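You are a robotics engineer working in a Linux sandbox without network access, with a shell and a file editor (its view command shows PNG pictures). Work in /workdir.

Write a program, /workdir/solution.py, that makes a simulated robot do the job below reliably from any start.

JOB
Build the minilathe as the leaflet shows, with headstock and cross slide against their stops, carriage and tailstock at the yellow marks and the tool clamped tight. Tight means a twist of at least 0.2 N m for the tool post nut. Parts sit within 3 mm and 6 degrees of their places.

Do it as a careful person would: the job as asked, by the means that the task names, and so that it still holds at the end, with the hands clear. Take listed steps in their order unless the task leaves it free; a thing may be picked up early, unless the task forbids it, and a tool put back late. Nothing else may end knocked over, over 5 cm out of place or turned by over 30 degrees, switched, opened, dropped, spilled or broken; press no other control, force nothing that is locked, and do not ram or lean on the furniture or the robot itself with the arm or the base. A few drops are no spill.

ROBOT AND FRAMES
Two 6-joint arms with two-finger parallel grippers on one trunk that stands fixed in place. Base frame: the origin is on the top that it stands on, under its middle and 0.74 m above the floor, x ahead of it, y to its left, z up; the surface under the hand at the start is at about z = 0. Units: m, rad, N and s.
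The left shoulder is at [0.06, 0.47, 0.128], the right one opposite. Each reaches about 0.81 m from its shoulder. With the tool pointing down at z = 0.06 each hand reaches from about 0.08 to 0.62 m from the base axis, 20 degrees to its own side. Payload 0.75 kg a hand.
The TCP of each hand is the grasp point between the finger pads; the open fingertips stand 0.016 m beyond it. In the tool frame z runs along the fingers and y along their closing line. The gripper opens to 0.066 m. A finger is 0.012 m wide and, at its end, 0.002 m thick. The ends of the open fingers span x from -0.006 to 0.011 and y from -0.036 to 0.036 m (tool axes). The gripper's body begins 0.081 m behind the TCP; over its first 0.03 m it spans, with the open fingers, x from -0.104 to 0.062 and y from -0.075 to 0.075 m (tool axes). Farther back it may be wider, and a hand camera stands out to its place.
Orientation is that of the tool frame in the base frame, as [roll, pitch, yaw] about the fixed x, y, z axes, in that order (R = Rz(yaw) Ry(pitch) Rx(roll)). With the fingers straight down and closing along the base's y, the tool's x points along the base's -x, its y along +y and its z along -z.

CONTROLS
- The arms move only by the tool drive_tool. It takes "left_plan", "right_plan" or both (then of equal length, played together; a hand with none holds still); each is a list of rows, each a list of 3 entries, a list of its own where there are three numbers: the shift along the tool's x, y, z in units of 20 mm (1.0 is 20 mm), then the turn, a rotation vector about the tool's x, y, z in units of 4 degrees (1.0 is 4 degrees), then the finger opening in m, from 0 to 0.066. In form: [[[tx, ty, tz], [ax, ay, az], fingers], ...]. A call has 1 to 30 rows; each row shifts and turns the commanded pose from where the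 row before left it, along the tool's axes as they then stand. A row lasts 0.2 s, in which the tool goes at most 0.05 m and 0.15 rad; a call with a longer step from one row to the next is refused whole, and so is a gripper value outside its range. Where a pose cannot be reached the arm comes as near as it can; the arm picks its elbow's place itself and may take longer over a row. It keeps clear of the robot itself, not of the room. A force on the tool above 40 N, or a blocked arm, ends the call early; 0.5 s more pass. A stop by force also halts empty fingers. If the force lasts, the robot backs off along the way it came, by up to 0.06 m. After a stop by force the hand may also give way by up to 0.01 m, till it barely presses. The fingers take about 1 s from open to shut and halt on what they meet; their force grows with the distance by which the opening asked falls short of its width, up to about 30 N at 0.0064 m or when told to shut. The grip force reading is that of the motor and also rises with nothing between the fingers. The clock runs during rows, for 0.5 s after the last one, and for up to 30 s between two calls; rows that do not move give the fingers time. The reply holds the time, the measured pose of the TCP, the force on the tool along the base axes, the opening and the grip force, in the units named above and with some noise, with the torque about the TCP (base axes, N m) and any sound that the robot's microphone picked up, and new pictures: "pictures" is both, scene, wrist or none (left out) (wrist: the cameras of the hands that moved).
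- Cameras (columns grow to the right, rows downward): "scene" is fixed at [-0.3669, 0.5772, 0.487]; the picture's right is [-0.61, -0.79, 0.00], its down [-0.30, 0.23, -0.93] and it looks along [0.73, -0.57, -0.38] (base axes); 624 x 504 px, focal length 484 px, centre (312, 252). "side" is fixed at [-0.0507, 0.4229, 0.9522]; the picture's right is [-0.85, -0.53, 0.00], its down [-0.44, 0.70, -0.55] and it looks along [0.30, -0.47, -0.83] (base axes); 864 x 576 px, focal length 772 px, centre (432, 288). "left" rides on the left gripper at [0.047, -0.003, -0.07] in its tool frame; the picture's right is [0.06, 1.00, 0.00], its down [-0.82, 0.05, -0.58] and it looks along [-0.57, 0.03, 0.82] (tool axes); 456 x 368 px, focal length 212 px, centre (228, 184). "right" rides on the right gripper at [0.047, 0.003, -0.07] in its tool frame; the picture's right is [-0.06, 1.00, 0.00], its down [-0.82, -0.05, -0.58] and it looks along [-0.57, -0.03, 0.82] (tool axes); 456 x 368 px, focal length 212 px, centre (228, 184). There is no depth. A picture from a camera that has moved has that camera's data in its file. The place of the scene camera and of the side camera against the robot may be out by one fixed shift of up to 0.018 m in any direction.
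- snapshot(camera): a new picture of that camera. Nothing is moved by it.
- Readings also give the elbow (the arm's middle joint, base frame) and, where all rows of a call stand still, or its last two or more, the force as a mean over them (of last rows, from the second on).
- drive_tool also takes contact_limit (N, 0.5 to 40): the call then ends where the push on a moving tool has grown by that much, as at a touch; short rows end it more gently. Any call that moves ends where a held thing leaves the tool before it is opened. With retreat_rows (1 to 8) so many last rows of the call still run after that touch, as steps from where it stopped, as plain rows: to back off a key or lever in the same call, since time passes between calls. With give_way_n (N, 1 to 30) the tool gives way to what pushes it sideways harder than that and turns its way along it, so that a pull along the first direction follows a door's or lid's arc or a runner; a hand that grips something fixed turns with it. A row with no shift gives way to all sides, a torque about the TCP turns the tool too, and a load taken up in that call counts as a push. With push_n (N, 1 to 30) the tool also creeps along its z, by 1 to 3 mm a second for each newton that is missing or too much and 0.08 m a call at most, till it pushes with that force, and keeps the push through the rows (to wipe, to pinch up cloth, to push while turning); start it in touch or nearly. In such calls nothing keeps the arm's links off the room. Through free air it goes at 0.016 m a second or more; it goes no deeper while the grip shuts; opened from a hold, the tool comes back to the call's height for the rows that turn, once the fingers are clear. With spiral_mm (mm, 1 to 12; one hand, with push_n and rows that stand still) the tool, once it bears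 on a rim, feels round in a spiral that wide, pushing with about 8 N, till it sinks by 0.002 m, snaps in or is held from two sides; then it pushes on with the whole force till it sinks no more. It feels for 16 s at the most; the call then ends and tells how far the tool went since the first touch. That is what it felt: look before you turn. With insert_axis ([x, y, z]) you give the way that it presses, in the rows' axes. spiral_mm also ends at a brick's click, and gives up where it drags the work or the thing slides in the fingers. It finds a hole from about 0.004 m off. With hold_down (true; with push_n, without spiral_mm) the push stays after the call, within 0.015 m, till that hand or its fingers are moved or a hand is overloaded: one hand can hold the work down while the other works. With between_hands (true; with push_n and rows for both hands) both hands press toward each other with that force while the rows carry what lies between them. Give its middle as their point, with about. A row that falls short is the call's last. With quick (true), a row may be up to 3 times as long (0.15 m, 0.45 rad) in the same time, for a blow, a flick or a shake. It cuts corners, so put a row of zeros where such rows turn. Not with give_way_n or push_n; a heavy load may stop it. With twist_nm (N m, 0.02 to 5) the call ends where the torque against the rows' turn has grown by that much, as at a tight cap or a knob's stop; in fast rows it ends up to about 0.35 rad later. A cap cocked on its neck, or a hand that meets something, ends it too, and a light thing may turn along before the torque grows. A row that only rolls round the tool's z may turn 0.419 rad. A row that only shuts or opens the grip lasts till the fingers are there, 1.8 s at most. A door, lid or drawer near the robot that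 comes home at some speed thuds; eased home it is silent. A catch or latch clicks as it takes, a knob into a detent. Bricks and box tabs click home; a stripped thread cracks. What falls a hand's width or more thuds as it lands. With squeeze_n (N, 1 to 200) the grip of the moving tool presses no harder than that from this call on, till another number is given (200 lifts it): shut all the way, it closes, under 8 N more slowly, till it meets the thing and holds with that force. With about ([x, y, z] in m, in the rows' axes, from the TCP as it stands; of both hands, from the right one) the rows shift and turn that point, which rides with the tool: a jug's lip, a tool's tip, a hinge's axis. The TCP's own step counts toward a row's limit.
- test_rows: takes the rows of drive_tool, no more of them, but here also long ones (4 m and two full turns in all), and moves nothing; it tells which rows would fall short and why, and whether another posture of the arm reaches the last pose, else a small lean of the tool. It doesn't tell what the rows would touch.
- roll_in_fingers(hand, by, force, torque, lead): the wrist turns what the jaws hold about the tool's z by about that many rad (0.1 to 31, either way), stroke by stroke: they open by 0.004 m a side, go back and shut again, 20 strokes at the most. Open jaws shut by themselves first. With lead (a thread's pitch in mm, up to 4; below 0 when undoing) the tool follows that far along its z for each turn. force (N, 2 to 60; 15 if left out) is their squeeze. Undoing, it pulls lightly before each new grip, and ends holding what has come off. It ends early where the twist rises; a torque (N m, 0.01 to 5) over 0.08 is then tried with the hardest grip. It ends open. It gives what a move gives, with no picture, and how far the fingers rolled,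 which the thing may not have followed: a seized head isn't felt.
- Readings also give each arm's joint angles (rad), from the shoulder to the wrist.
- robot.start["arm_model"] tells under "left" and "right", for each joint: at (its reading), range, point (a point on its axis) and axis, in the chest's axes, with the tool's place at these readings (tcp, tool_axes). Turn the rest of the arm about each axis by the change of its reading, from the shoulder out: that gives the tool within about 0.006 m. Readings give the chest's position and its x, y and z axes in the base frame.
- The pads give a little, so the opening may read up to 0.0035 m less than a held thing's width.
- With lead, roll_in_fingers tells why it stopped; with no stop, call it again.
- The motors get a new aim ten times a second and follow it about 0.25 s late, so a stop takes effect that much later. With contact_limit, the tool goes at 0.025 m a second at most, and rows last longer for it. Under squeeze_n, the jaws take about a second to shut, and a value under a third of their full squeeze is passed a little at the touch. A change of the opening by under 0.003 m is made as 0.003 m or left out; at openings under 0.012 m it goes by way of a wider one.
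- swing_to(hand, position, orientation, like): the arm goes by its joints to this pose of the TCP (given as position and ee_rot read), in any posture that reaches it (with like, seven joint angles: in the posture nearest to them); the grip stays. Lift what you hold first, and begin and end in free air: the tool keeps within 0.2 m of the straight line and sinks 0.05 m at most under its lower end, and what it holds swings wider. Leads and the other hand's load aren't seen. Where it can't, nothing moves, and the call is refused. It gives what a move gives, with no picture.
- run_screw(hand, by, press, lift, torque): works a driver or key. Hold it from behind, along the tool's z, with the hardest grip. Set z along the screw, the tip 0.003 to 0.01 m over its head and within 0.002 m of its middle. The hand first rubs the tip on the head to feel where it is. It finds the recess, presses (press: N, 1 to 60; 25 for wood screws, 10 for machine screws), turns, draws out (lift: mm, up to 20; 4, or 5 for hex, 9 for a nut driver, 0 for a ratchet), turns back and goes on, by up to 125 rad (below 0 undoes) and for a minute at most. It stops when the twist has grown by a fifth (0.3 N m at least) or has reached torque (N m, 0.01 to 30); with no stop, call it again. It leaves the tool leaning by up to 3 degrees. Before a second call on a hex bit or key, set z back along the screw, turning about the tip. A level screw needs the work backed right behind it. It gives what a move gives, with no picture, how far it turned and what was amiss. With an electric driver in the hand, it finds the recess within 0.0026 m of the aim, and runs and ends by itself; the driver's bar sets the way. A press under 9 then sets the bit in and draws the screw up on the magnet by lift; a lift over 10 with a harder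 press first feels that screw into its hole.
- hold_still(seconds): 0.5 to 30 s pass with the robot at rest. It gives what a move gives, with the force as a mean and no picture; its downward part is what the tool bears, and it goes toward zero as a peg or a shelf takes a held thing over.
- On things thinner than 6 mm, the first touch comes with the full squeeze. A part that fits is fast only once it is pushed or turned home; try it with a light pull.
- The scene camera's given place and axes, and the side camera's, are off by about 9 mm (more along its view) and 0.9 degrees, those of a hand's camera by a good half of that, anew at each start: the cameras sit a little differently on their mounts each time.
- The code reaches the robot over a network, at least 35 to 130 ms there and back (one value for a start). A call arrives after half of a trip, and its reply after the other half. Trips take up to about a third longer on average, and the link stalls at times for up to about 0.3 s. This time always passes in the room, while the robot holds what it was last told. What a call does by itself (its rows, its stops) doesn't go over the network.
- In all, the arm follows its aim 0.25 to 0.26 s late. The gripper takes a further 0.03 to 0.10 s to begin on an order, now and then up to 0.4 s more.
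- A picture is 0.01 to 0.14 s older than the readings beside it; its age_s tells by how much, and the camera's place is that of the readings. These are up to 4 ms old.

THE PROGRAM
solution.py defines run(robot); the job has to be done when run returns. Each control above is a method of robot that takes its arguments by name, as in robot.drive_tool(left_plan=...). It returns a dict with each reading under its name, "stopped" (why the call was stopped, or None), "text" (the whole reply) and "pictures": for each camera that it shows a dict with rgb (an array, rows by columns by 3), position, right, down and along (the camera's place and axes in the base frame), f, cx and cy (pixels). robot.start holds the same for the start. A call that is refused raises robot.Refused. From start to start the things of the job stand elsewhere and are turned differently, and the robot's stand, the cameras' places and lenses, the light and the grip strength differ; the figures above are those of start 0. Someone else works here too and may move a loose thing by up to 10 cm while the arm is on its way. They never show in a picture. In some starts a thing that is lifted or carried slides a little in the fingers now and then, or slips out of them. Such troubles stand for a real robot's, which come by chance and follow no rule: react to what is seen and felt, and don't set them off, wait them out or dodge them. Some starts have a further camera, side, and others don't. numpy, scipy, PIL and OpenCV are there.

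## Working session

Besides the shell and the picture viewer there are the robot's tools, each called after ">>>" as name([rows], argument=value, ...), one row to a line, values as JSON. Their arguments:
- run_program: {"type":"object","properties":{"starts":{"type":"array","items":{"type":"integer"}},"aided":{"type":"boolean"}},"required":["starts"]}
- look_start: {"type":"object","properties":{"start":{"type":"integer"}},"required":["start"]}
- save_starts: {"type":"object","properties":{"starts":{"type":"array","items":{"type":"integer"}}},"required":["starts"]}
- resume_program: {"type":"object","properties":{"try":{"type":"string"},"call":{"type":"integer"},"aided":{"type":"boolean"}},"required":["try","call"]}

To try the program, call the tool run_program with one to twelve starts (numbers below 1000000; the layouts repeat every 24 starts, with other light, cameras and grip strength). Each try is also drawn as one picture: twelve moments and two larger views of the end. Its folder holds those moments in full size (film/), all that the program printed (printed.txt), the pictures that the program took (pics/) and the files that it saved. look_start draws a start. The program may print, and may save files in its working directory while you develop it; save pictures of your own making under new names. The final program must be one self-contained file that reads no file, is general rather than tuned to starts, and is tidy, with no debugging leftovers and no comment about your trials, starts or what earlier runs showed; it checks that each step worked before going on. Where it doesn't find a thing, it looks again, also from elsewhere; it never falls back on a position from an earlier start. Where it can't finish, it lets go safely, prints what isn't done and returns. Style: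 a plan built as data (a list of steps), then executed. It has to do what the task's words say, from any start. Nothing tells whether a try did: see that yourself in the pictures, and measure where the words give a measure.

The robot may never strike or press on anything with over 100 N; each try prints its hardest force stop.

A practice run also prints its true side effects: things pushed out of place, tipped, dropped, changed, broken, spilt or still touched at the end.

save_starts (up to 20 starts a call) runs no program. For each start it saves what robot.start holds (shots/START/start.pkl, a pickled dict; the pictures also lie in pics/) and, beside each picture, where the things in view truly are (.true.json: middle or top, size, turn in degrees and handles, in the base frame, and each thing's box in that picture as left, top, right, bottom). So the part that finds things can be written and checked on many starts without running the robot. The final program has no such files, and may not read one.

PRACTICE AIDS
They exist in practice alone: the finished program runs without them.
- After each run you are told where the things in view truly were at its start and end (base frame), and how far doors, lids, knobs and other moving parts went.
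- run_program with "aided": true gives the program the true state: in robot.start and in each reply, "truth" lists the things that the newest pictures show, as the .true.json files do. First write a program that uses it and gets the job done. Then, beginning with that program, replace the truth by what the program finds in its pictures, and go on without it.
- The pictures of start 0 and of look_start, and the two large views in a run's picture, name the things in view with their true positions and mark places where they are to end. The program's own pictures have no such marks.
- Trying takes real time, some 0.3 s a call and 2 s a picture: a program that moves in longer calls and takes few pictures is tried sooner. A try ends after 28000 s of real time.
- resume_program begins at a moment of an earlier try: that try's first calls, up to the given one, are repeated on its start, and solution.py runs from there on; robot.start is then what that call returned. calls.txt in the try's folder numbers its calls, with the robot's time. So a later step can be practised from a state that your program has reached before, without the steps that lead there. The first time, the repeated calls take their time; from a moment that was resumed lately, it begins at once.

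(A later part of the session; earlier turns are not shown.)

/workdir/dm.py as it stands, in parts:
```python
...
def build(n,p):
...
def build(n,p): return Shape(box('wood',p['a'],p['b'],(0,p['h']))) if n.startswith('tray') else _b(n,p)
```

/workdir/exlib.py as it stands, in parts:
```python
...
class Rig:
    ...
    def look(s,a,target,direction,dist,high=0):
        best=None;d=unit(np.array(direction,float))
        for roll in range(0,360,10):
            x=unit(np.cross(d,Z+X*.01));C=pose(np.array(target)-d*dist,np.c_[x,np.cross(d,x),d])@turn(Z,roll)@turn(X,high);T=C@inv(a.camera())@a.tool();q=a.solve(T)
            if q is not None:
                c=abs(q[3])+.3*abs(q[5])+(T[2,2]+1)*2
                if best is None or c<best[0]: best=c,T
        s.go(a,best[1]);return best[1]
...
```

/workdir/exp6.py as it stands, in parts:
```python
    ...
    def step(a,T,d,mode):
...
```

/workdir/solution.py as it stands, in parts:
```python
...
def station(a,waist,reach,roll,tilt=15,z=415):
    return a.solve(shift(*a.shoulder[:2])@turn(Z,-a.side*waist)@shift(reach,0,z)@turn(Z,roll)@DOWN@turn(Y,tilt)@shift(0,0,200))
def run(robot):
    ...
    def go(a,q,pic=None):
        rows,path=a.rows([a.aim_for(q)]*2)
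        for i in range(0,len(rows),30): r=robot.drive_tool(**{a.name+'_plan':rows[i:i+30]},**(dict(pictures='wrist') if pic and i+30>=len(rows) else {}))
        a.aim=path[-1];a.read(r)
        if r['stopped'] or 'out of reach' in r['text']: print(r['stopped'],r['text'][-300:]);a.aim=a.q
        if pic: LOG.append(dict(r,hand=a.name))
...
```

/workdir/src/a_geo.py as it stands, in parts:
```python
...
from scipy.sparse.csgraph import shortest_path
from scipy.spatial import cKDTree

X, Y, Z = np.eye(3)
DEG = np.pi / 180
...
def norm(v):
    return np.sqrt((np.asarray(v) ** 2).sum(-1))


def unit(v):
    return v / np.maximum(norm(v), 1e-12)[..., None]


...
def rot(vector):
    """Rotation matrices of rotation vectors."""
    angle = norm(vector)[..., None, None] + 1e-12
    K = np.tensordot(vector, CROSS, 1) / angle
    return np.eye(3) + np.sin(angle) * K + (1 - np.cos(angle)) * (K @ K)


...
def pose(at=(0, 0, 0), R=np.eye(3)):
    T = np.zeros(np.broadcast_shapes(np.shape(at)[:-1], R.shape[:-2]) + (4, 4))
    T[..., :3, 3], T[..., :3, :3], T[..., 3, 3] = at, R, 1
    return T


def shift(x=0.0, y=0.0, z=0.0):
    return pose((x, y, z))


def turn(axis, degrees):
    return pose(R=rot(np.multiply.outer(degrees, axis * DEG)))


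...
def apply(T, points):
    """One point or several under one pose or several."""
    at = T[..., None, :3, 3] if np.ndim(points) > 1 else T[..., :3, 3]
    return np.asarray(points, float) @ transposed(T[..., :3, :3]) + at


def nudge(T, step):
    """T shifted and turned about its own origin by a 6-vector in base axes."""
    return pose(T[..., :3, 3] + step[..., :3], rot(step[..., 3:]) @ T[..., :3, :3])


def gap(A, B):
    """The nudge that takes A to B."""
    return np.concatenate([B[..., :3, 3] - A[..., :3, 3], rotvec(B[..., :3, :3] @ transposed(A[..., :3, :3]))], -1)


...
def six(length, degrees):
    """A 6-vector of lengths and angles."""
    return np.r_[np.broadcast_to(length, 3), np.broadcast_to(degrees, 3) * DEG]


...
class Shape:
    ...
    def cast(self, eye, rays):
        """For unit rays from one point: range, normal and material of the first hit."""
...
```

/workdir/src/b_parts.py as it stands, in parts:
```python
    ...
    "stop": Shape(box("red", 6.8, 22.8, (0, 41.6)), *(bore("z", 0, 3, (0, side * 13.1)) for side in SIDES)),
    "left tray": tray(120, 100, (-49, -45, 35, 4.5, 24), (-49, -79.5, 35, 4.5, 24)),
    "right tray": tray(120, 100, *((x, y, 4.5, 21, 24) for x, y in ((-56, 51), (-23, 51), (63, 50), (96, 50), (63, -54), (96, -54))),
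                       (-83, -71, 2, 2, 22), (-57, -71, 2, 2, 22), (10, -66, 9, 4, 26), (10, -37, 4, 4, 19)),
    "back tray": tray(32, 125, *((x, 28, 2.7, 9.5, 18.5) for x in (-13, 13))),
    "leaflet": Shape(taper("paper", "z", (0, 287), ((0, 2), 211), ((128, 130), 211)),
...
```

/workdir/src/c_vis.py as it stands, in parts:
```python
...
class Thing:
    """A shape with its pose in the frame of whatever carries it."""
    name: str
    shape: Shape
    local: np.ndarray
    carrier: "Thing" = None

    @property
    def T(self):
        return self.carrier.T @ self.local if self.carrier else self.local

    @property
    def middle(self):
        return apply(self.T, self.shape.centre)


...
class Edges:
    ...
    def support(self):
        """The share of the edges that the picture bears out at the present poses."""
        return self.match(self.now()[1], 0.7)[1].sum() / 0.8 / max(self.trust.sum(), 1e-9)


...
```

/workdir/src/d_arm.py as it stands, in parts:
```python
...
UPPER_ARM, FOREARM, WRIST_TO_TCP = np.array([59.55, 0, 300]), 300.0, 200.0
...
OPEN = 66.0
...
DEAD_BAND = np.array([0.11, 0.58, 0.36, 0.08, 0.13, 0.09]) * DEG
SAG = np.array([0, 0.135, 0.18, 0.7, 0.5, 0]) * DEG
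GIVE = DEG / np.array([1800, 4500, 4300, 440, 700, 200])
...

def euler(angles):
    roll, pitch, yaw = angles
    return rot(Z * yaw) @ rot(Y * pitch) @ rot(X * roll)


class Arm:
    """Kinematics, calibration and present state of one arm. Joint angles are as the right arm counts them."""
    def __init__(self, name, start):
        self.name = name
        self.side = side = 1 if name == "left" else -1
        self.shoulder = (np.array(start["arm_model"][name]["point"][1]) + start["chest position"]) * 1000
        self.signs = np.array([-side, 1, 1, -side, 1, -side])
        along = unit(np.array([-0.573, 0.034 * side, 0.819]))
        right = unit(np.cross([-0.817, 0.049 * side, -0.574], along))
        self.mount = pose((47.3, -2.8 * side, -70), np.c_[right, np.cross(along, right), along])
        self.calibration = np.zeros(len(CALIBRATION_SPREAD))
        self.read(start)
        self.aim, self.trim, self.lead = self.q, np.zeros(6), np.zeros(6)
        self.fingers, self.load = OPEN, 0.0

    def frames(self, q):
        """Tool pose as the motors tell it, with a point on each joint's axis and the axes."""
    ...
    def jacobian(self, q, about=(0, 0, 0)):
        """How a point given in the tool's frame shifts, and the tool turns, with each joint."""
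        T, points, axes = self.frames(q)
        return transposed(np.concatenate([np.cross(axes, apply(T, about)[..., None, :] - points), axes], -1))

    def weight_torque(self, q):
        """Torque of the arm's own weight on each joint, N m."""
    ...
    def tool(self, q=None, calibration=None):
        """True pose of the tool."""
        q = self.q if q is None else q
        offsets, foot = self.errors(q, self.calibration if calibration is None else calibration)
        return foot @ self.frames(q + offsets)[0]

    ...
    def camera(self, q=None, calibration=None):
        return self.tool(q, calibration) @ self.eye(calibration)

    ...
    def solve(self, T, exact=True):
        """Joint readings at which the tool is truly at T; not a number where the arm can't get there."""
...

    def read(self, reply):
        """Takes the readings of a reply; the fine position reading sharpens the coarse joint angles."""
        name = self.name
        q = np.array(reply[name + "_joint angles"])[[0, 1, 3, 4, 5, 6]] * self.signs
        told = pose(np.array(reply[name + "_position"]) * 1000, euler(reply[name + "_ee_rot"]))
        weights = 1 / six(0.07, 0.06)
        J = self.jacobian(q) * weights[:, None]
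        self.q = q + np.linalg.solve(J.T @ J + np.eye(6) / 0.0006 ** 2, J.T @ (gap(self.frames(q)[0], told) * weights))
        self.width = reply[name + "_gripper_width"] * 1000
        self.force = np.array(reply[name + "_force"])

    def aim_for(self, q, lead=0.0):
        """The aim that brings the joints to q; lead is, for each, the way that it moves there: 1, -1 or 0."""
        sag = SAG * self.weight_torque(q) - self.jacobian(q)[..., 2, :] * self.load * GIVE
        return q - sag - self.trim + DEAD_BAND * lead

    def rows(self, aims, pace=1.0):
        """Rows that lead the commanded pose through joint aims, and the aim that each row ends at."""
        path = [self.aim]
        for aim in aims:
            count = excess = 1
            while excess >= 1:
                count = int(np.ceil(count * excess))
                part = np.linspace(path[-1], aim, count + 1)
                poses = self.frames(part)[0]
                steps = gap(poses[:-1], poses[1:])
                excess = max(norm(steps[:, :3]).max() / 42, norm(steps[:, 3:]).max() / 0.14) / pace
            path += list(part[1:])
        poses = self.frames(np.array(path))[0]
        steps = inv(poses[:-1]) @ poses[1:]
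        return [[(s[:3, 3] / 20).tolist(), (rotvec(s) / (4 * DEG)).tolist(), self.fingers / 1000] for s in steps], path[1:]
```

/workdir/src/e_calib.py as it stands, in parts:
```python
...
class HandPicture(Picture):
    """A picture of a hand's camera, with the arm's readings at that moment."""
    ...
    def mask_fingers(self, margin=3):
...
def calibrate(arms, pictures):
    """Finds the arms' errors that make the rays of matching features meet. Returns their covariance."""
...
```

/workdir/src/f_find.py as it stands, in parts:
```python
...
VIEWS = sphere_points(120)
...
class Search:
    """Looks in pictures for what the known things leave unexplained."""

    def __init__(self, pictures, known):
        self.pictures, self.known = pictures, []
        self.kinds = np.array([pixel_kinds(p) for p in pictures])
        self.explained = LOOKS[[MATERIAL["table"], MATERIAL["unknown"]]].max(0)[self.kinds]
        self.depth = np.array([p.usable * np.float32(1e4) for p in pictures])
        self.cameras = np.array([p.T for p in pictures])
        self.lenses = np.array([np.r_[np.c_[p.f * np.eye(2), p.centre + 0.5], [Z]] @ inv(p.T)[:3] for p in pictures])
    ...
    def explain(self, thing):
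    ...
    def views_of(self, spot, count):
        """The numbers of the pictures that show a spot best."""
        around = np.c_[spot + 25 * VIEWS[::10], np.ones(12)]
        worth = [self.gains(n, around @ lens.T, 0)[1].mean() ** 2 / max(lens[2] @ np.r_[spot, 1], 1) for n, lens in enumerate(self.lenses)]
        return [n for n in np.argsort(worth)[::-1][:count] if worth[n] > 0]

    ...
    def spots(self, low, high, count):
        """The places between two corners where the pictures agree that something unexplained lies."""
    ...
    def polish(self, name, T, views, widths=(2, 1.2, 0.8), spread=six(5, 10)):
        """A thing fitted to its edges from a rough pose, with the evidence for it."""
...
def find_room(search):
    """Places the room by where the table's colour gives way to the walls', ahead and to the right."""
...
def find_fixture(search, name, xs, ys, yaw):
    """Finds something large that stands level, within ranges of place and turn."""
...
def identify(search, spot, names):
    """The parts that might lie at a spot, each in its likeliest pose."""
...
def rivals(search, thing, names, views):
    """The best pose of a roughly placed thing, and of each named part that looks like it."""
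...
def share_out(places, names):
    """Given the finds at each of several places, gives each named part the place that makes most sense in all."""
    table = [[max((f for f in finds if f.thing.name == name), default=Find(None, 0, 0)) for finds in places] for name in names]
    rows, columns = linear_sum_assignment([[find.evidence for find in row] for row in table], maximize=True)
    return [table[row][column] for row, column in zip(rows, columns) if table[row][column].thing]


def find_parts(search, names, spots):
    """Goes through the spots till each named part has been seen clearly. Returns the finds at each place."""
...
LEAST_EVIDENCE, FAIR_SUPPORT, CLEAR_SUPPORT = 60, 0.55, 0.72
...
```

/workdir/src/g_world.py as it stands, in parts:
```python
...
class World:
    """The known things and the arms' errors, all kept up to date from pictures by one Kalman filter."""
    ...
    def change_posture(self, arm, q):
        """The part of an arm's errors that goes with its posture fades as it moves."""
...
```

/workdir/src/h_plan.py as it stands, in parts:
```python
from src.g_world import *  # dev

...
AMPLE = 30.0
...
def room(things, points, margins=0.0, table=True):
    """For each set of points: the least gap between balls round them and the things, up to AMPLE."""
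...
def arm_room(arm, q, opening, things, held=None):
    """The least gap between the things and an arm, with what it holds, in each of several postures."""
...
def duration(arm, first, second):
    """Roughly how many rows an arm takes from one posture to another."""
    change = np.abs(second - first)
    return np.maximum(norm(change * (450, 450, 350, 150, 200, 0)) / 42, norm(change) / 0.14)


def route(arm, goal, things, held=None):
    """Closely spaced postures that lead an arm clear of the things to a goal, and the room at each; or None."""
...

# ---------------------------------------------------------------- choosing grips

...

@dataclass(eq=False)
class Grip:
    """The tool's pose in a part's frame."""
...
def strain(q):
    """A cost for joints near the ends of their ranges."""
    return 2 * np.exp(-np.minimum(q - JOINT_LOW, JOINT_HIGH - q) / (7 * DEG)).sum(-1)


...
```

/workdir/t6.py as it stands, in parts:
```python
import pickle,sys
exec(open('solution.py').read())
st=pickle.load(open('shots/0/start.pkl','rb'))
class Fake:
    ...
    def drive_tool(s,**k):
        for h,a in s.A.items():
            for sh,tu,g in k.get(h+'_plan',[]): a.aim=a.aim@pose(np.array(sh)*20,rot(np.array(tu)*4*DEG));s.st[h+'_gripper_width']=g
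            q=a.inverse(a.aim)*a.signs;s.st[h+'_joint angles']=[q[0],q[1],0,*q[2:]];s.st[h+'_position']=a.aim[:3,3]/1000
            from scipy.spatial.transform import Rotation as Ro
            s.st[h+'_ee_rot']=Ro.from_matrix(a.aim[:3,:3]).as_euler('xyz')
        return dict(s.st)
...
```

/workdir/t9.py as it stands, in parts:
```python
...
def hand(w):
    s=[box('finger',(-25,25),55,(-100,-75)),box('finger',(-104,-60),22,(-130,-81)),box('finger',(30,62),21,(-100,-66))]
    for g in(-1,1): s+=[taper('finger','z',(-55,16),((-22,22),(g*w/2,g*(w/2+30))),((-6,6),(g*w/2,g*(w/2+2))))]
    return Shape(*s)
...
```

```bash
cd /workdir && python3 - <<'E'
p='src/d_arm.py';s=open(p).read()
s=s.replace('''        self.aim, self.trim, self.lead = self.q, np.zeros(6), np.zeros(6)
        self.fingers, self.load = OPEN, 0.0
''','''        self.aim, self.trim, self.anchored, self.fingers = self.q, np.zeros(6), False, OPEN
        self.parked = self.station(0, 300, 0, 0, 480)
''')
s=s.replace('''    def read(self, reply):''','''    def station(self, waist, reach, roll, tilt=15, height=415):
        """A posture with the wrist at a reach and height, turned toward the other arm by the waist, and the tool down."""
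        return self.solve(shift(*self.shoulder[:2]) @ turn(Z, -self.side * waist) @ shift(reach, 0, height) @ turn(Z, roll)
                          @ turn(Y, 180 + tilt) @ shift(0, 0, WRIST_TO_TCP))

    def read(self, reply):''')
s=s.replace('''        self.force = np.array(reply[name + "_force"])
''','')
i=s.index("    def aim_for(");j=s.index("    def rows(")
s=s[:i]+'''    def aims(self, postures, push=(0, 0, 0), about=(0, 0, 0)):
        """The aims that take the joints through postures against their friction, pushing with a point of the tool."""
        change = np.diff(postures, axis=0, prepend=[self.q])
        lead = np.sign(change) * (np.abs(change) > 0.02 * DEG)
        give = np.asarray(push) @ self.jacobian(postures, about)[:, :3] * GIVE
        return postures - SAG * self.weight_torque(postures) - self.trim + DEAD_BAND * lead + give, lead[-1]

'''+s[j:]
s=s.replace("def rows(self, aims, pace=1.0):","def rows(self, aims):").replace("/ 0.14) / pace","/ 0.14)")
s=s.replace('''def euler(angles):
    roll, pitch, yaw = angles
    return rot(Z * yaw) @ rot(Y * pitch) @ rot(X * roll)


''','').replace('euler(reply[name + "_ee_rot"])','Rotation.from_euler("xyz", reply[name + "_ee_rot"]).as_matrix()')
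open(p,'w').write(s)
p='src/a_geo.py';s=open(p).read()
s=s.replace("from scipy.spatial import cKDTree\n","from scipy.spatial import cKDTree\nfrom scipy.spatial.transform import Rotation\n")
open(p,'w').write(s)
p='src/h_plan.py';s=open(p).read()
s=s.replace('''# ---------------------------------------------------------------- choosing grips''','''def viewpoint(arm, spot, distance, things, earlier):
    """A posture from which the camera has a free view of a spot between the fingers, unlike earlier views; or None."""
    leans = [turn(rot(Z * way * DEG) @ X, tilt) for tilt in (18, 36) for way in range(0, 360, 45)] + [shift()]
    tools = pose(spot) @ np.array(leans)[:, None] @ turn(Z, np.arange(0, 360, 30)) @ turn(Y, 180) @ shift(5, 0, -distance)
    q = arm.solve(tools.reshape(-1, 4, 4))
    q = q[np.isfinite(q[:, 0])]
    eyes = arm.camera(q)[:, :3, 3]
    sights = unit(eyes - spot)
    novelty = np.min([norm(sights - unit(eye - spot)) for eye in earlier] + [np.full(len(q), 1.3)], 0)
    around = spot + 15 * VIEWS[::15]
    for n in np.argsort(strain(q) + duration(arm, arm.q, q) / 25 - 6 * novelty + 4 * np.abs(sights[:, 2] - 0.7))[:60]:
        others = [thing for thing in things if norm(thing.middle - spot) > 20]
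        free = cast(others, eyes[n], unit(around - eyes[n]))[0] > norm(around - eyes[n]) - 30
        if free.mean() > 0.8 and arm_room(arm, q[n:n + 1], OPEN, things)[0] > 14:
            return q[n]
    return None


# ---------------------------------------------------------------- choosing grips''')
open(p,'w').write(s)
E
cat > src/j_rig.py <<'E'
from src.i_steps import *  # dev
import pickle, time  # dev
np.set_printoptions(precision=2, suppress=True, linewidth=190)  # dev


# ---------------------------------------------------------------- moving and looking

class Trouble(Exception):
    """Something didn't go as expected; the step is taken up again from how things then stand."""


# The stations of the survey: turns of the waist, and for each in turn the reaches and rolls of the hand.
SURVEY = {"right": (2, 24, 46, 68), "left": (26, 47, 68)}
SWEEPS = ((310, 165), (310, 0), (460, 80), (460, -90)), ((460, -165), (460, 0), (310, -80), (310, 90))
# Where on the table each large thing is looked for: ranges of x and y, and the greatest turn.
FIXTURES = {"leaflet": ((440, 640), (-240, 100), 12), "bed": ((60, 500), (-400, 140), 180),
            "left tray": ((180, 460), (60, 300), 24), "right tray": ((180, 460), (-560, -300), 24),
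            "back tray": ((360, 560), (-340, -20), 24)}
SCENERY = ("room", "leaflet", "robot")
LYING, LEVEL = six(1.5, 3), six((2, 2, 0), (0, 0, 1))


class Rig:
    """The robot in its world: moves the arms, takes pictures and finds things."""

    def __init__(self, robot):
        self.robot, self.world = robot, None
        self.arms = [Arm(name, robot.start) for name in SURVEY]
        self.support = {}
        self.log, self.time, self.calls, self.tag = [], 0, 0, ""  # dev

    def note(self, *words):  # dev
        print(f"{self.time:6.0f} c{self.calls} p{len(self.log)}", *words, flush=True)  # dev

    def held(self, arm):
        return next((thing for thing in self.world.things if thing.carrier is arm), None)

    def obstacles(self, *but):
        return [thing for thing in self.world.things if thing not in but and not isinstance(thing.carrier, Arm)]

    def drive(self, arm, postures, look=True, learn=0.6, **push):
        """Takes an arm through postures, a row or more to each. Returns the picture at the end, if asked to look."""
        aims, lead = arm.aims(np.array(postures), **push)
        rows, aims = arm.rows(np.r_[aims, aims[-1:]])
        for first in range(0, len(rows), 30):
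            last = min(first + 30, len(rows))
            options = {"pictures": "wrist"} if look and last == len(rows) else {}
            reply = self.robot.drive_tool(**{arm.name + "_plan": rows[first:last]}, **options)
            self.time, self.calls = reply["time"], self.calls + 1  # dev
            arm.read(reply)
            arm.aim = aims[last - 1]
            if reply["stopped"] or "out of reach" in reply["text"]:
                self.note("STOP", reply["stopped"], reply["text"][-400:])  # dev
                arm.aim, arm.anchored = arm.q, False
                raise Trouble(f"the {arm.name} arm stopped short")
        self.last = dict(goal=postures[-1], lead=lead, trim=arm.trim, aim=arm.aim, learn=learn, push=push, force=reply[arm.name + "_force"], truth=reply.get("truth"))  # dev
        if "sound" in reply["text"] or "heard" in reply["text"]: self.note("SOUND", reply["text"][-200:])  # dev
        arm.trim = np.clip(arm.trim + learn * (arm.q - postures[-1]) * np.abs(lead), -1.5 * DEG, 1.5 * DEG)
        if look:
            return self.see(HandPicture(arm, reply["pictures"][arm.name]))

    def see(self, picture):
        if self.world:
            picture.mask_fingers()
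            self.support = self.world.see(picture, [thing for thing in self.world.things if thing.name not in SCENERY and not thing.rough])
        self.log.append(dict(self.last, tag=self.tag, call=self.calls, time=self.time, arm=picture.arm.name, q=picture.q, width=picture.width, T=picture.T, tool=picture.arm.tool(), calibration=picture.arm.calibration, mount=picture.arm.mount, f=picture.f, jpg=cv2.imencode(".jpg", picture.rgb, [cv2.IMWRITE_JPEG_QUALITY, 96, cv2.IMWRITE_JPEG_SAMPLING_FACTOR, cv2.IMWRITE_JPEG_SAMPLING_FACTOR_444])[1], things=[(t.name, t.T, getattr(t.carrier, "name", None), self.support.get(t)) for t in self.world.things] if self.world else []))  # dev
        return picture

    def anchor(self, arm):
        """Makes the robot's own aim for an arm the one that is kept here."""
        T = arm.frames(arm.aim)[0]
        try:
            reply = self.robot.swing_to(hand=arm.name, position=(T[:3, 3] / 1000).tolist(),
                                        orientation=Rotation.from_matrix(T[:3, :3]).as_euler("xyz").tolist())
        except self.robot.Refused:
            self.note("anchor refused")  # dev
            return
        self.calls += 1  # dev
        arm.read(reply)
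        arm.anchored = True

    def go(self, arm, goal, look=True):
        """Moves an arm round the things to a posture, slowly where it comes near them; the other arm waits aside."""
        if not np.isfinite(goal).all():
            raise Trouble(f"the {arm.name} arm can't reach")
        for other in self.arms:
            if other is not arm and norm(other.q - other.parked) > 8 * DEG and goal is not arm.parked:
                self.go(other, other.parked, look=False)
        found = route(arm, goal, self.obstacles(), self.held(arm))
        if not found:
            raise Trouble(f"the {arm.name} arm has no free way")
        postures, gaps = np.r_[[arm.q], found[0]], found[1]
        rows = np.r_[0, np.cumsum(duration(arm, postures[:-1], postures[1:]) / np.clip(gaps / AMPLE, 0.3, 0.95))]
        times = np.r_[np.arange(0.5, rows[-1] - 0.8), max(rows[-1] - 0.3, 0), rows[-1]]
        postures = np.transpose([np.interp(times, rows, joint) for joint in postures.T])
        picture = self.drive(arm, postures, look and arm.anchored, learn=0.3)
        if not arm.anchored:
            self.anchor(arm)
            picture = self.drive(arm, [goal], look)
        return picture

    def shift_to(self, arm, T, look=True, **options):
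        """Moves the tool straight to a nearby pose."""
        start = arm.tool()
        change = gap(start, T)
        count = int(max(norm(change[:3]) / 9, norm(change[3:]) / (3 * DEG))) + 1
        postures = arm.solve(nudge(start, np.outer(np.arange(1, count + 1) / count, change)))
        if not np.isfinite(postures).all():
            raise Trouble(f"the {arm.name} arm can't reach")
        return self.drive(arm, postures, look, **options)

    def set_fingers(self, arm, opening):
        arm.fingers = min(opening, OPEN)
        reply = self.robot.drive_tool(**{arm.name + "_plan": [[[0, 0, 0], [0, 0, 0], arm.fingers / 1000]]})
        self.time, self.calls = reply["time"], self.calls + 1  # dev
        arm.read(reply)

    def survey(self, arms, aside=0):
        """Pictures of the whole table from well above it."""
        pictures = []
        for arm in arms:
            for n, waist in enumerate(SURVEY[arm.name]):
                for reach, roll in SWEEPS[(n + bool(aside)) % 2]:
                    goal = arm.station(waist + aside, reach, roll)
                    pictures.append(self.go(arm, goal) if self.world else self.drive(arm, [goal]))
            self.go(arm, arm.parked, look=False) if self.world else self.drive(arm, [arm.parked], look=False)
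        return pictures

    def explore(self):
        """Calibrates the arms and finds the room, the trays, the bed and the parts."""
        for arm in self.arms:
            self.anchor(arm)
            self.drive(arm, [arm.parked], look=False)
        pictures = self.survey(self.arms)
        self.world = world = World(self.arms, calibrate(self.arms, pictures))
        for shape, T in [(TRUNK, shift())] + [(ARM_FOOT, shift(*arm.shoulder[:2])) for arm in self.arms]:
            world.put(Thing("robot", shape, T), T, six(0, 0))
        search, missing = Search(pictures, world.things), [step.part for step in PLAN]
        for name, ranges in FIXTURES.items():
            thing = find_fixture(search, name, *ranges).thing
            world.put(thing, thing.T, LEVEL * (name not in SCENERY))
            search.explain(thing)
            for part, cradle in CRADLES.get(name, ()):
                T = thing.T @ cradle
                find = search.polish(part, T, search.views_of(apply(T, SHAPES[part].centre), 8))
                if find.support > FAIR_SUPPORT:
                    world.put(find.thing, find.thing.T, LYING)
                    missing.remove(part)
        self.room = find_room(search)
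        world.put(self.room, self.room.T, six(0, 0))
        del search
        for picture in pictures:
            world.see(picture, [thing for thing in world.things if thing.name not in SCENERY])
        for picture in pictures:
            world.change_posture(picture.arm, picture.q + np.pi)
            picture.T = picture.arm.camera(picture.q)
        self.note("missing", missing)  # dev
        self.find(missing, pictures)

    def views(self, spot, distance, count):
        """Pictures of a spot from several sides."""
        pictures = []
        for arm in sorted(self.arms, key=lambda arm: norm(arm.shoulder - spot)):
            arm.fingers = OPEN
            while len(pictures) < count:
                goal = viewpoint(arm, spot, distance, self.obstacles(), [p.T[:3, 3] for p in pictures])
                if goal is None:
                    break
                pictures.append(self.go(arm, goal))
        return pictures

    def find(self, names, pictures, around=None):
        """Looks for parts in some pictures, then closely at each place where one seems to lie. Returns those found."""
        corner = self.room.T[:2, 3]
        low, high = np.array([-20, corner[1]]), corner + (0, 965)
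        if around is not None:
            low, high = np.maximum(low, around[:2] - 170), np.minimum(high, around[:2] + 170)
        search = Search(pictures, self.obstacles())
        places = find_parts(search, names, search.spots(low, high, 12 + 2 * len(names)))
        self.note("rough", [[(f.thing.name, round(f.evidence), round(f.support, 2)) for f in finds] for finds in places])  # dev
        places = [finds for finds in places if any(find in finds for find in share_out(places, names))]
        rough = sorted((max(finds).thing for finds in places), key=lambda thing: (thing.middle[1] < 0, thing.middle[1]))
        backing = {thing: [pictures[n] for n in search.views_of(thing.middle, 3)] for thing in rough}
        del search
        for thing in rough:
            thing.rough = True
            self.world.put(thing, thing.T, six(0, 0))
        places = []
        for thing in rough:
            self.tag = "inspect " + thing.name  # dev
            close = self.views(thing.middle, 25 + thing.shape.radius, 3)
            search = Search(close + backing[thing], self.obstacles(thing))
            finds = rivals(search, thing, names, list(range(len(search.pictures))))
            if max(finds).support < CLEAR_SUPPORT:
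                finds += identify(search, thing.middle, sorted(set(names)))
            places.append([find for find in finds if find.support > FAIR_SUPPORT])
            self.note("close", thing.name, thing.middle, len(close), [(f.thing.name, round(f.evidence), round(f.support, 2), f.thing.T[2, :3].round(2)) for f in finds])  # dev
        self.world.things = [thing for thing in self.world.things if thing not in rough]
        found = [find.thing for find in share_out(places, names)]
        for thing in found:
            self.world.put(thing, thing.T, LYING)
        return found
E
python3 - <<'E'
p='/workdir/src/c_vis.py';s=open(p).read()
s=s.replace('''    carrier: "Thing" = None
''','''    carrier: "Thing" = None
    rough: bool = False
''')
open(p,'w').write(s)
p='/workdir/src/f_find.py';s=open(p).read()
s=s.replace("@dataclass\nclass Find","@dataclass(eq=False)\nclass Find")
open(p,'w').write(s)
E
cat > build.py <<'E'
import sys,re,glob
# python3 build.py [final] extra.py ... : concatenates src + extras into solution.py; 'final' drops lines ending '# dev'
final='final' in sys.argv
files=sorted(glob.glob('src/[a-z]_*.py'))+[a for a in sys.argv[1:] if a!='final']
out=''.join(l for f in files for l in open(f) if not l.startswith('from src.') and not(final and l.rstrip().endswith('# dev')))
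out=re.sub(r'\n{4,}','\n\n\n',out);out=re.sub(r'\n{3,}(    def )',r'\n\n\1',out).rstrip()+'\n'
open('solution.py','w').write(out)
E
cat > exp10.py <<'E'

def run(robot):
    import traceback
    rig=Rig(robot)
    try: rig.explore()
    except Exception: traceback.print_exc()
    rig.note('cpu',time.process_time())
    pickle.dump(dict(log=rig.log,start={k:v for k,v in robot.start.items() if k!='pictures'},white={a.name:a.white for a in rig.arms},things=[(t.name,t.T) for t in rig.world.things]),open('log.pkl','wb'))
E
python3 build.py exp10.py && python3 -c "import solution"
```

```text
(no output)
```

>>> run_program(starts=[7,9])

```text
start 7: the program ran to its end; ended at 334 s after 64 calls; force stops 0; side effects: none; picture: runs/015_start7/film.png
truly, at the start (base frame, m): lathe bed middle [0.294, -0.109, 0.026], turned 92.0 degrees; headstock middle [0.426, -0.427, 0.05], turned -176.0 degrees; spindle gear middle [0.287, 0.245, 0.033], turned -96.0 degrees; motor unit middle [0.185, 0.286, 0.024], turned -13.0 degrees; gear guard middle [0.4, 0.245, 0.078], turned -91.0 degrees; lathe chuck middle [0.327, 0.183, 0.035], turned -92.0 degrees; carriage middle [0.233, -0.356, 0.029], turned -89.0 degrees; cross slide middle [0.159, 0.09, 0.026], turned -20.0 degrees; tool post middle [0.495, -0.312, 0.006], turned -110.0 degrees; turning tool middle [0.418, -0.105, 0.023], turned -74.0 degrees; clamp ring middle [0.567, -0.482, 0.004], turned 113.0 degrees; tailstock middle [0.359, -0.585, 0.025], turned 1.0 degrees; tail centre middle [0.335, -0.455, 0.028], turned 84.0 degrees; end stop middle [0.231, -0.602, 0.021], turned -63.0 degrees; handwheel middle [0.25, 0.186, 0.029], turned -91.0 degrees; handwheel middle [0.248, -0.412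, 0.029], turned -102.0 degrees
truly, at the end (base frame, m): lathe bed middle [0.294, -0.109, 0.026], turned 92.0 degrees; headstock middle [0.426, -0.427, 0.05], turned -176.0 degrees; spindle gear middle [0.287, 0.245, 0.033], turned -96.0 degrees; motor unit middle [0.185, 0.286, 0.024], turned -13.0 degrees; gear guard middle [0.4, 0.245, 0.078], turned -91.0 degrees; lathe chuck middle [0.327, 0.183, 0.035], turned -92.0 degrees; carriage middle [0.233, -0.356, 0.029], turned -89.0 degrees; cross slide middle [0.159, 0.09, 0.026], turned -20.0 degrees; tool post middle [0.495, -0.312, 0.006], turned -110.0 degrees; turning tool middle [0.418, -0.105, 0.023], turned -74.0 degrees; clamp ring middle [0.567, -0.482, 0.004], turned 113.0 degrees; tailstock middle [0.359, -0.585, 0.025], turned 1.0 degrees; tail centre middle [0.335, -0.455, 0.028], turned 84.0 degrees; end stop middle [0.231, -0.602, 0.021], turned -63.0 degrees; handwheel middle [0.25, 0.186, 0.029], turned -91.0 degrees; handwheel middle [0.248, -0.412, 0.029], turned -102.0 degrees
   131 c34 p28 missing ['headstock', 'motor', 'carriage', 'slide', 'post', 'ring', 'nut', 'tailstock', 'stop']
   131 c34 p28 rough [[('carriage', 2597, np.float64(0.82))], [('motor', 3176, np.float64(0.87)), ('headstock', 1094, np.float64(0.67)), ('tailstock', 1266, np.float64(0.55))], [('post', 968, np.float64(0.76))], [('slide', 2914, np.float64(0.83))], [('headstock', 3854, np.float64(0.81)), ('motor', 1573, np.float64(0.61)), ('tailstock', 2322, np.float64(0.57))], [('headstock', 348, np.float64(0.41)), ('motor', 190, np.float64(0.41)), ('tailstock', 309, np.float64(0.45))], [('nut', 513, np.float64(0.87))], [('stop', 234, np.float64(0.85))], [('ring', 94, np.float64(0.77))]]
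   177 c37 p31 close slide [166.61  92.61  26.34] 3 [('slide', 4021, np.float64(0.83), array([-0.,  0.,  1.]))]
   193 c40 p34 close motor [192.66 288.94  24.84] 3 [('motor', 7026, np.float64(0.87), array([0.27, 0.  , 0.96])), ('headstock', 1523, np.float64(0.44), array([-0.27, -0.01,  0.96])), ('tailstock', 2540, np.float64(0.4), array([ 0.96, -0.02, -0.27]))]
   208 c43 p35 close stop [ 233.91 -598.52   21.33] 1 [('stop', 1253, np.float64(0.82), array([ 0.01, -0.01,  1.  ]))]
   222 c46 p38 close headstock [ 373.53 -587.6    19.01] 3 [('headstock', -1548, np.float64(0.31), array([0.46, 0.66, 0.59])), ('motor', -1613, np.float64(0.27), array([ 0.63,  0.67, -0.4 ])), ('tailstock', -1230, np.float64(0.26), array([0.17, 0.86, 0.47]))]
   244 c49 p41 close ring [ 571.03 -480.55    2.21] 3 [('ring', 128, np.float64(0.71), array([-0.  ,  0.01, -1.  ])), ('ring', 103, np.float64(0.0), array([ 0.02, -0.  , -1.  ]))]
   263 c53 p44 close headstock [ 429.44 -425.51   49.39] 3 [('headstock', 4014, np.float64(0.71), array([0., 0., 1.])), ('motor', 1694, np.float64(0.57), array([ 0.03,  0.01, -1.  ])), ('tailstock', 3236, np.float64(0.52), array([-0.08, -0.  ,  1.  ])), ('headstock', 4021, np.float64(0.71), array([0., 0., 1.])), ('motor', 1568, np.float64(0.48), array([-0.01,  0.  , -1.  ])), ('tailstock', 2992, np.float64(0.48), array([0.04, 0.01, 1.  ]))]
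   298 c57 p47 close carriage [ 237.54 -353.52   28.8 ] 3 [('carriage', 4851, np.float64(0.78), array([-0.  ,  0.02,  1.  ]))]
   320 c61 p50 close post [ 499.93 -310.61    4.2 ] 3 [('post', 2667, np.float64(0.8), array([-0.  , -0.01,  1.  ]))]
   333 c64 p53 close nut [ 484.1  -216.3    18.23] 3 [('nut', 1292, np.float64(0.85), array([0.02, 0.  , 1.  ]))]
   333 c64 p53 cpu 77.658657223

start 9: the program ran to its end; ended at 304 s after 63 calls; force stops 0; side effects: none; picture: runs/015_start9/film.png
truly, at the start (base frame, m): lathe bed middle [0.332, -0.104, 0.026], turned -90.0 degrees; headstock middle [0.454, -0.461, 0.038], turned -13.0 degrees; spindle gear middle [0.287, 0.257, 0.033], turned -83.0 degrees; motor unit middle [0.475, 0.146, 0.027], turned 150.0 degrees; gear guard middle [0.4, 0.26, 0.078], turned -89.0 degrees; lathe chuck middle [0.33, 0.196, 0.035], turned -95.0 degrees; carriage middle [0.316, -0.398, 0.029], turned -152.0 degrees; cross slide middle [0.185, 0.116, 0.026], turned 164.0 degrees; tool post middle [0.223, -0.242, 0.006], turned 16.0 degrees; turning tool middle [0.448, -0.085, 0.023], turned -90.0 degrees; clamp ring middle [0.351, -0.297, 0.004], turned 80.0 degrees; tailstock middle [0.426, -0.596, 0.023], turned -67.0 degrees; tail centre middle [0.296, -0.492, 0.028], turned 85.0 degrees; end stop middle [0.267, -0.601, 0.021], turned 125.0 degrees; handwheel middle [0.253, 0.198, 0.029], turned -89.0 degrees; handwheel middle [0.209, -0.451, 0.029], turned -95.0 degrees
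truly, at the end (base frame, m): lathe bed middle [0.332, -0.104, 0.026], turned -90.0 degrees; headstock middle [0.454, -0.461, 0.038], turned -13.0 degrees; spindle gear middle [0.287, 0.257, 0.033], turned -83.0 degrees; motor unit middle [0.475, 0.146, 0.027], turned 150.0 degrees; gear guard middle [0.4, 0.26, 0.078], turned -89.0 degrees; lathe chuck middle [0.33, 0.196, 0.035], turned -95.0 degrees; carriage middle [0.316, -0.398, 0.029], turned -152.0 degrees; cross slide middle [0.185, 0.116, 0.026], turned 164.0 degrees; tool post middle [0.223, -0.242, 0.006], turned 16.0 degrees; turning tool middle [0.448, -0.085, 0.023], turned -90.0 degrees; clamp ring middle [0.351, -0.297, 0.004], turned 80.0 degrees; tailstock middle [0.426, -0.596, 0.023], turned -67.0 degrees; tail centre middle [0.296, -0.492, 0.028], turned 85.0 degrees; end stop middle [0.267, -0.601, 0.021], turned 125.0 degrees; handwheel middle [0.253, 0.198, 0.029], turned -89.0 degrees; handwheel middle [0.209, -0.451, 0.029], turned -95.0 degrees
   130 c34 p28 missing ['headstock', 'motor', 'carriage', 'slide', 'post', 'ring', 'nut', 'tailstock', 'stop']
   130 c34 p28 rough [[('post', 1386, np.float64(0.87))], [('headstock', 4117, np.float64(0.87)), ('motor', 1710, np.float64(0.72)), ('tailstock', 2657, np.float64(0.63))], [('carriage', 3915, np.float64(0.84))], [('motor', 3031, np.float64(0.84)), ('headstock', 883, np.float64(0.62)), ('tailstock', 829, np.float64(0.58))], [('nut', 688, np.float64(0.94))], [('slide', 2442, np.float64(0.79))], [('tailstock', 1675, np.float64(0.87)), ('headstock', 1112, np.float64(0.82)), ('motor', 369, np.float64(0.64))], [('stop', 292, np.float64(0.89))], [('ring', 599, np.float64(0.93))]]
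   174 c38 p31 close slide [185.41 117.3   25.89] 3 [('slide', 3510, np.float64(0.79), array([ 0., -0.,  1.]))]
   193 c41 p34 close motor [475.48 145.33  28.1 ] 3 [('motor', 5230, np.float64(0.8), array([0.29, 0.15, 0.95])), ('headstock', 1194, np.float64(0.58), array([-0.3 , -0.16,  0.94])), ('tailstock', 1268, np.float64(0.32), array([ 0.93, -0.2 ,  0.32]))]
   204 c43 p35 close stop [ 261.64 -600.48   17.43] 1 [('stop', 1315, np.float64(0.73), array([-0.01,  0.  ,  1.  ]))]
   216 c45 p37 close tailstock [ 420.51 -596.05   20.44] 2 [('tailstock', 2926, np.float64(0.8), array([0.93, 0.02, 0.36])), ('headstock', 1784, np.float64(0.74), array([0.94, 0.05, 0.35])), ('motor', 202, np.float64(0.55), array([0.94, 0.06, 0.35]))]
   234 c49 p40 close headstock [ 450.26 -461.58   35.33] 3 [('headstock', 4040, np.float64(0.75), array([-0.  ,  0.01,  1.  ])), ('motor', 1054, np.float64(0.62), array([ 0.01, -1.  ,  0.  ])), ('tailstock', 2585, np.float64(0.58), array([-0.01,  0.02,  1.  ]))]
   254 c52 p43 close carriage [ 312.51 -397.07   27.69] 3 [('carriage', 4884, np.float64(0.82), array([-0.  ,  0.01,  1.  ]))]
   272 c56 p46 close ring [ 348.21 -296.22    2.72] 3 [('ring', 1561, np.float64(0.86), array([-0.,  0.,  1.]))]
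   288 c59 p49 close post [ 221.07 -241.08    6.16] 3 [('post', 2813, np.float64(0.9), array([ 0., -0.,  1.]))]
   304 c63 p52 close nut [ 142.11 -139.32    6.27] 3 [('nut', 1587, np.float64(0.88), array([0.01, 0.01, 1.  ]))]
   304 c63 p52 cpu 47.303160003
```

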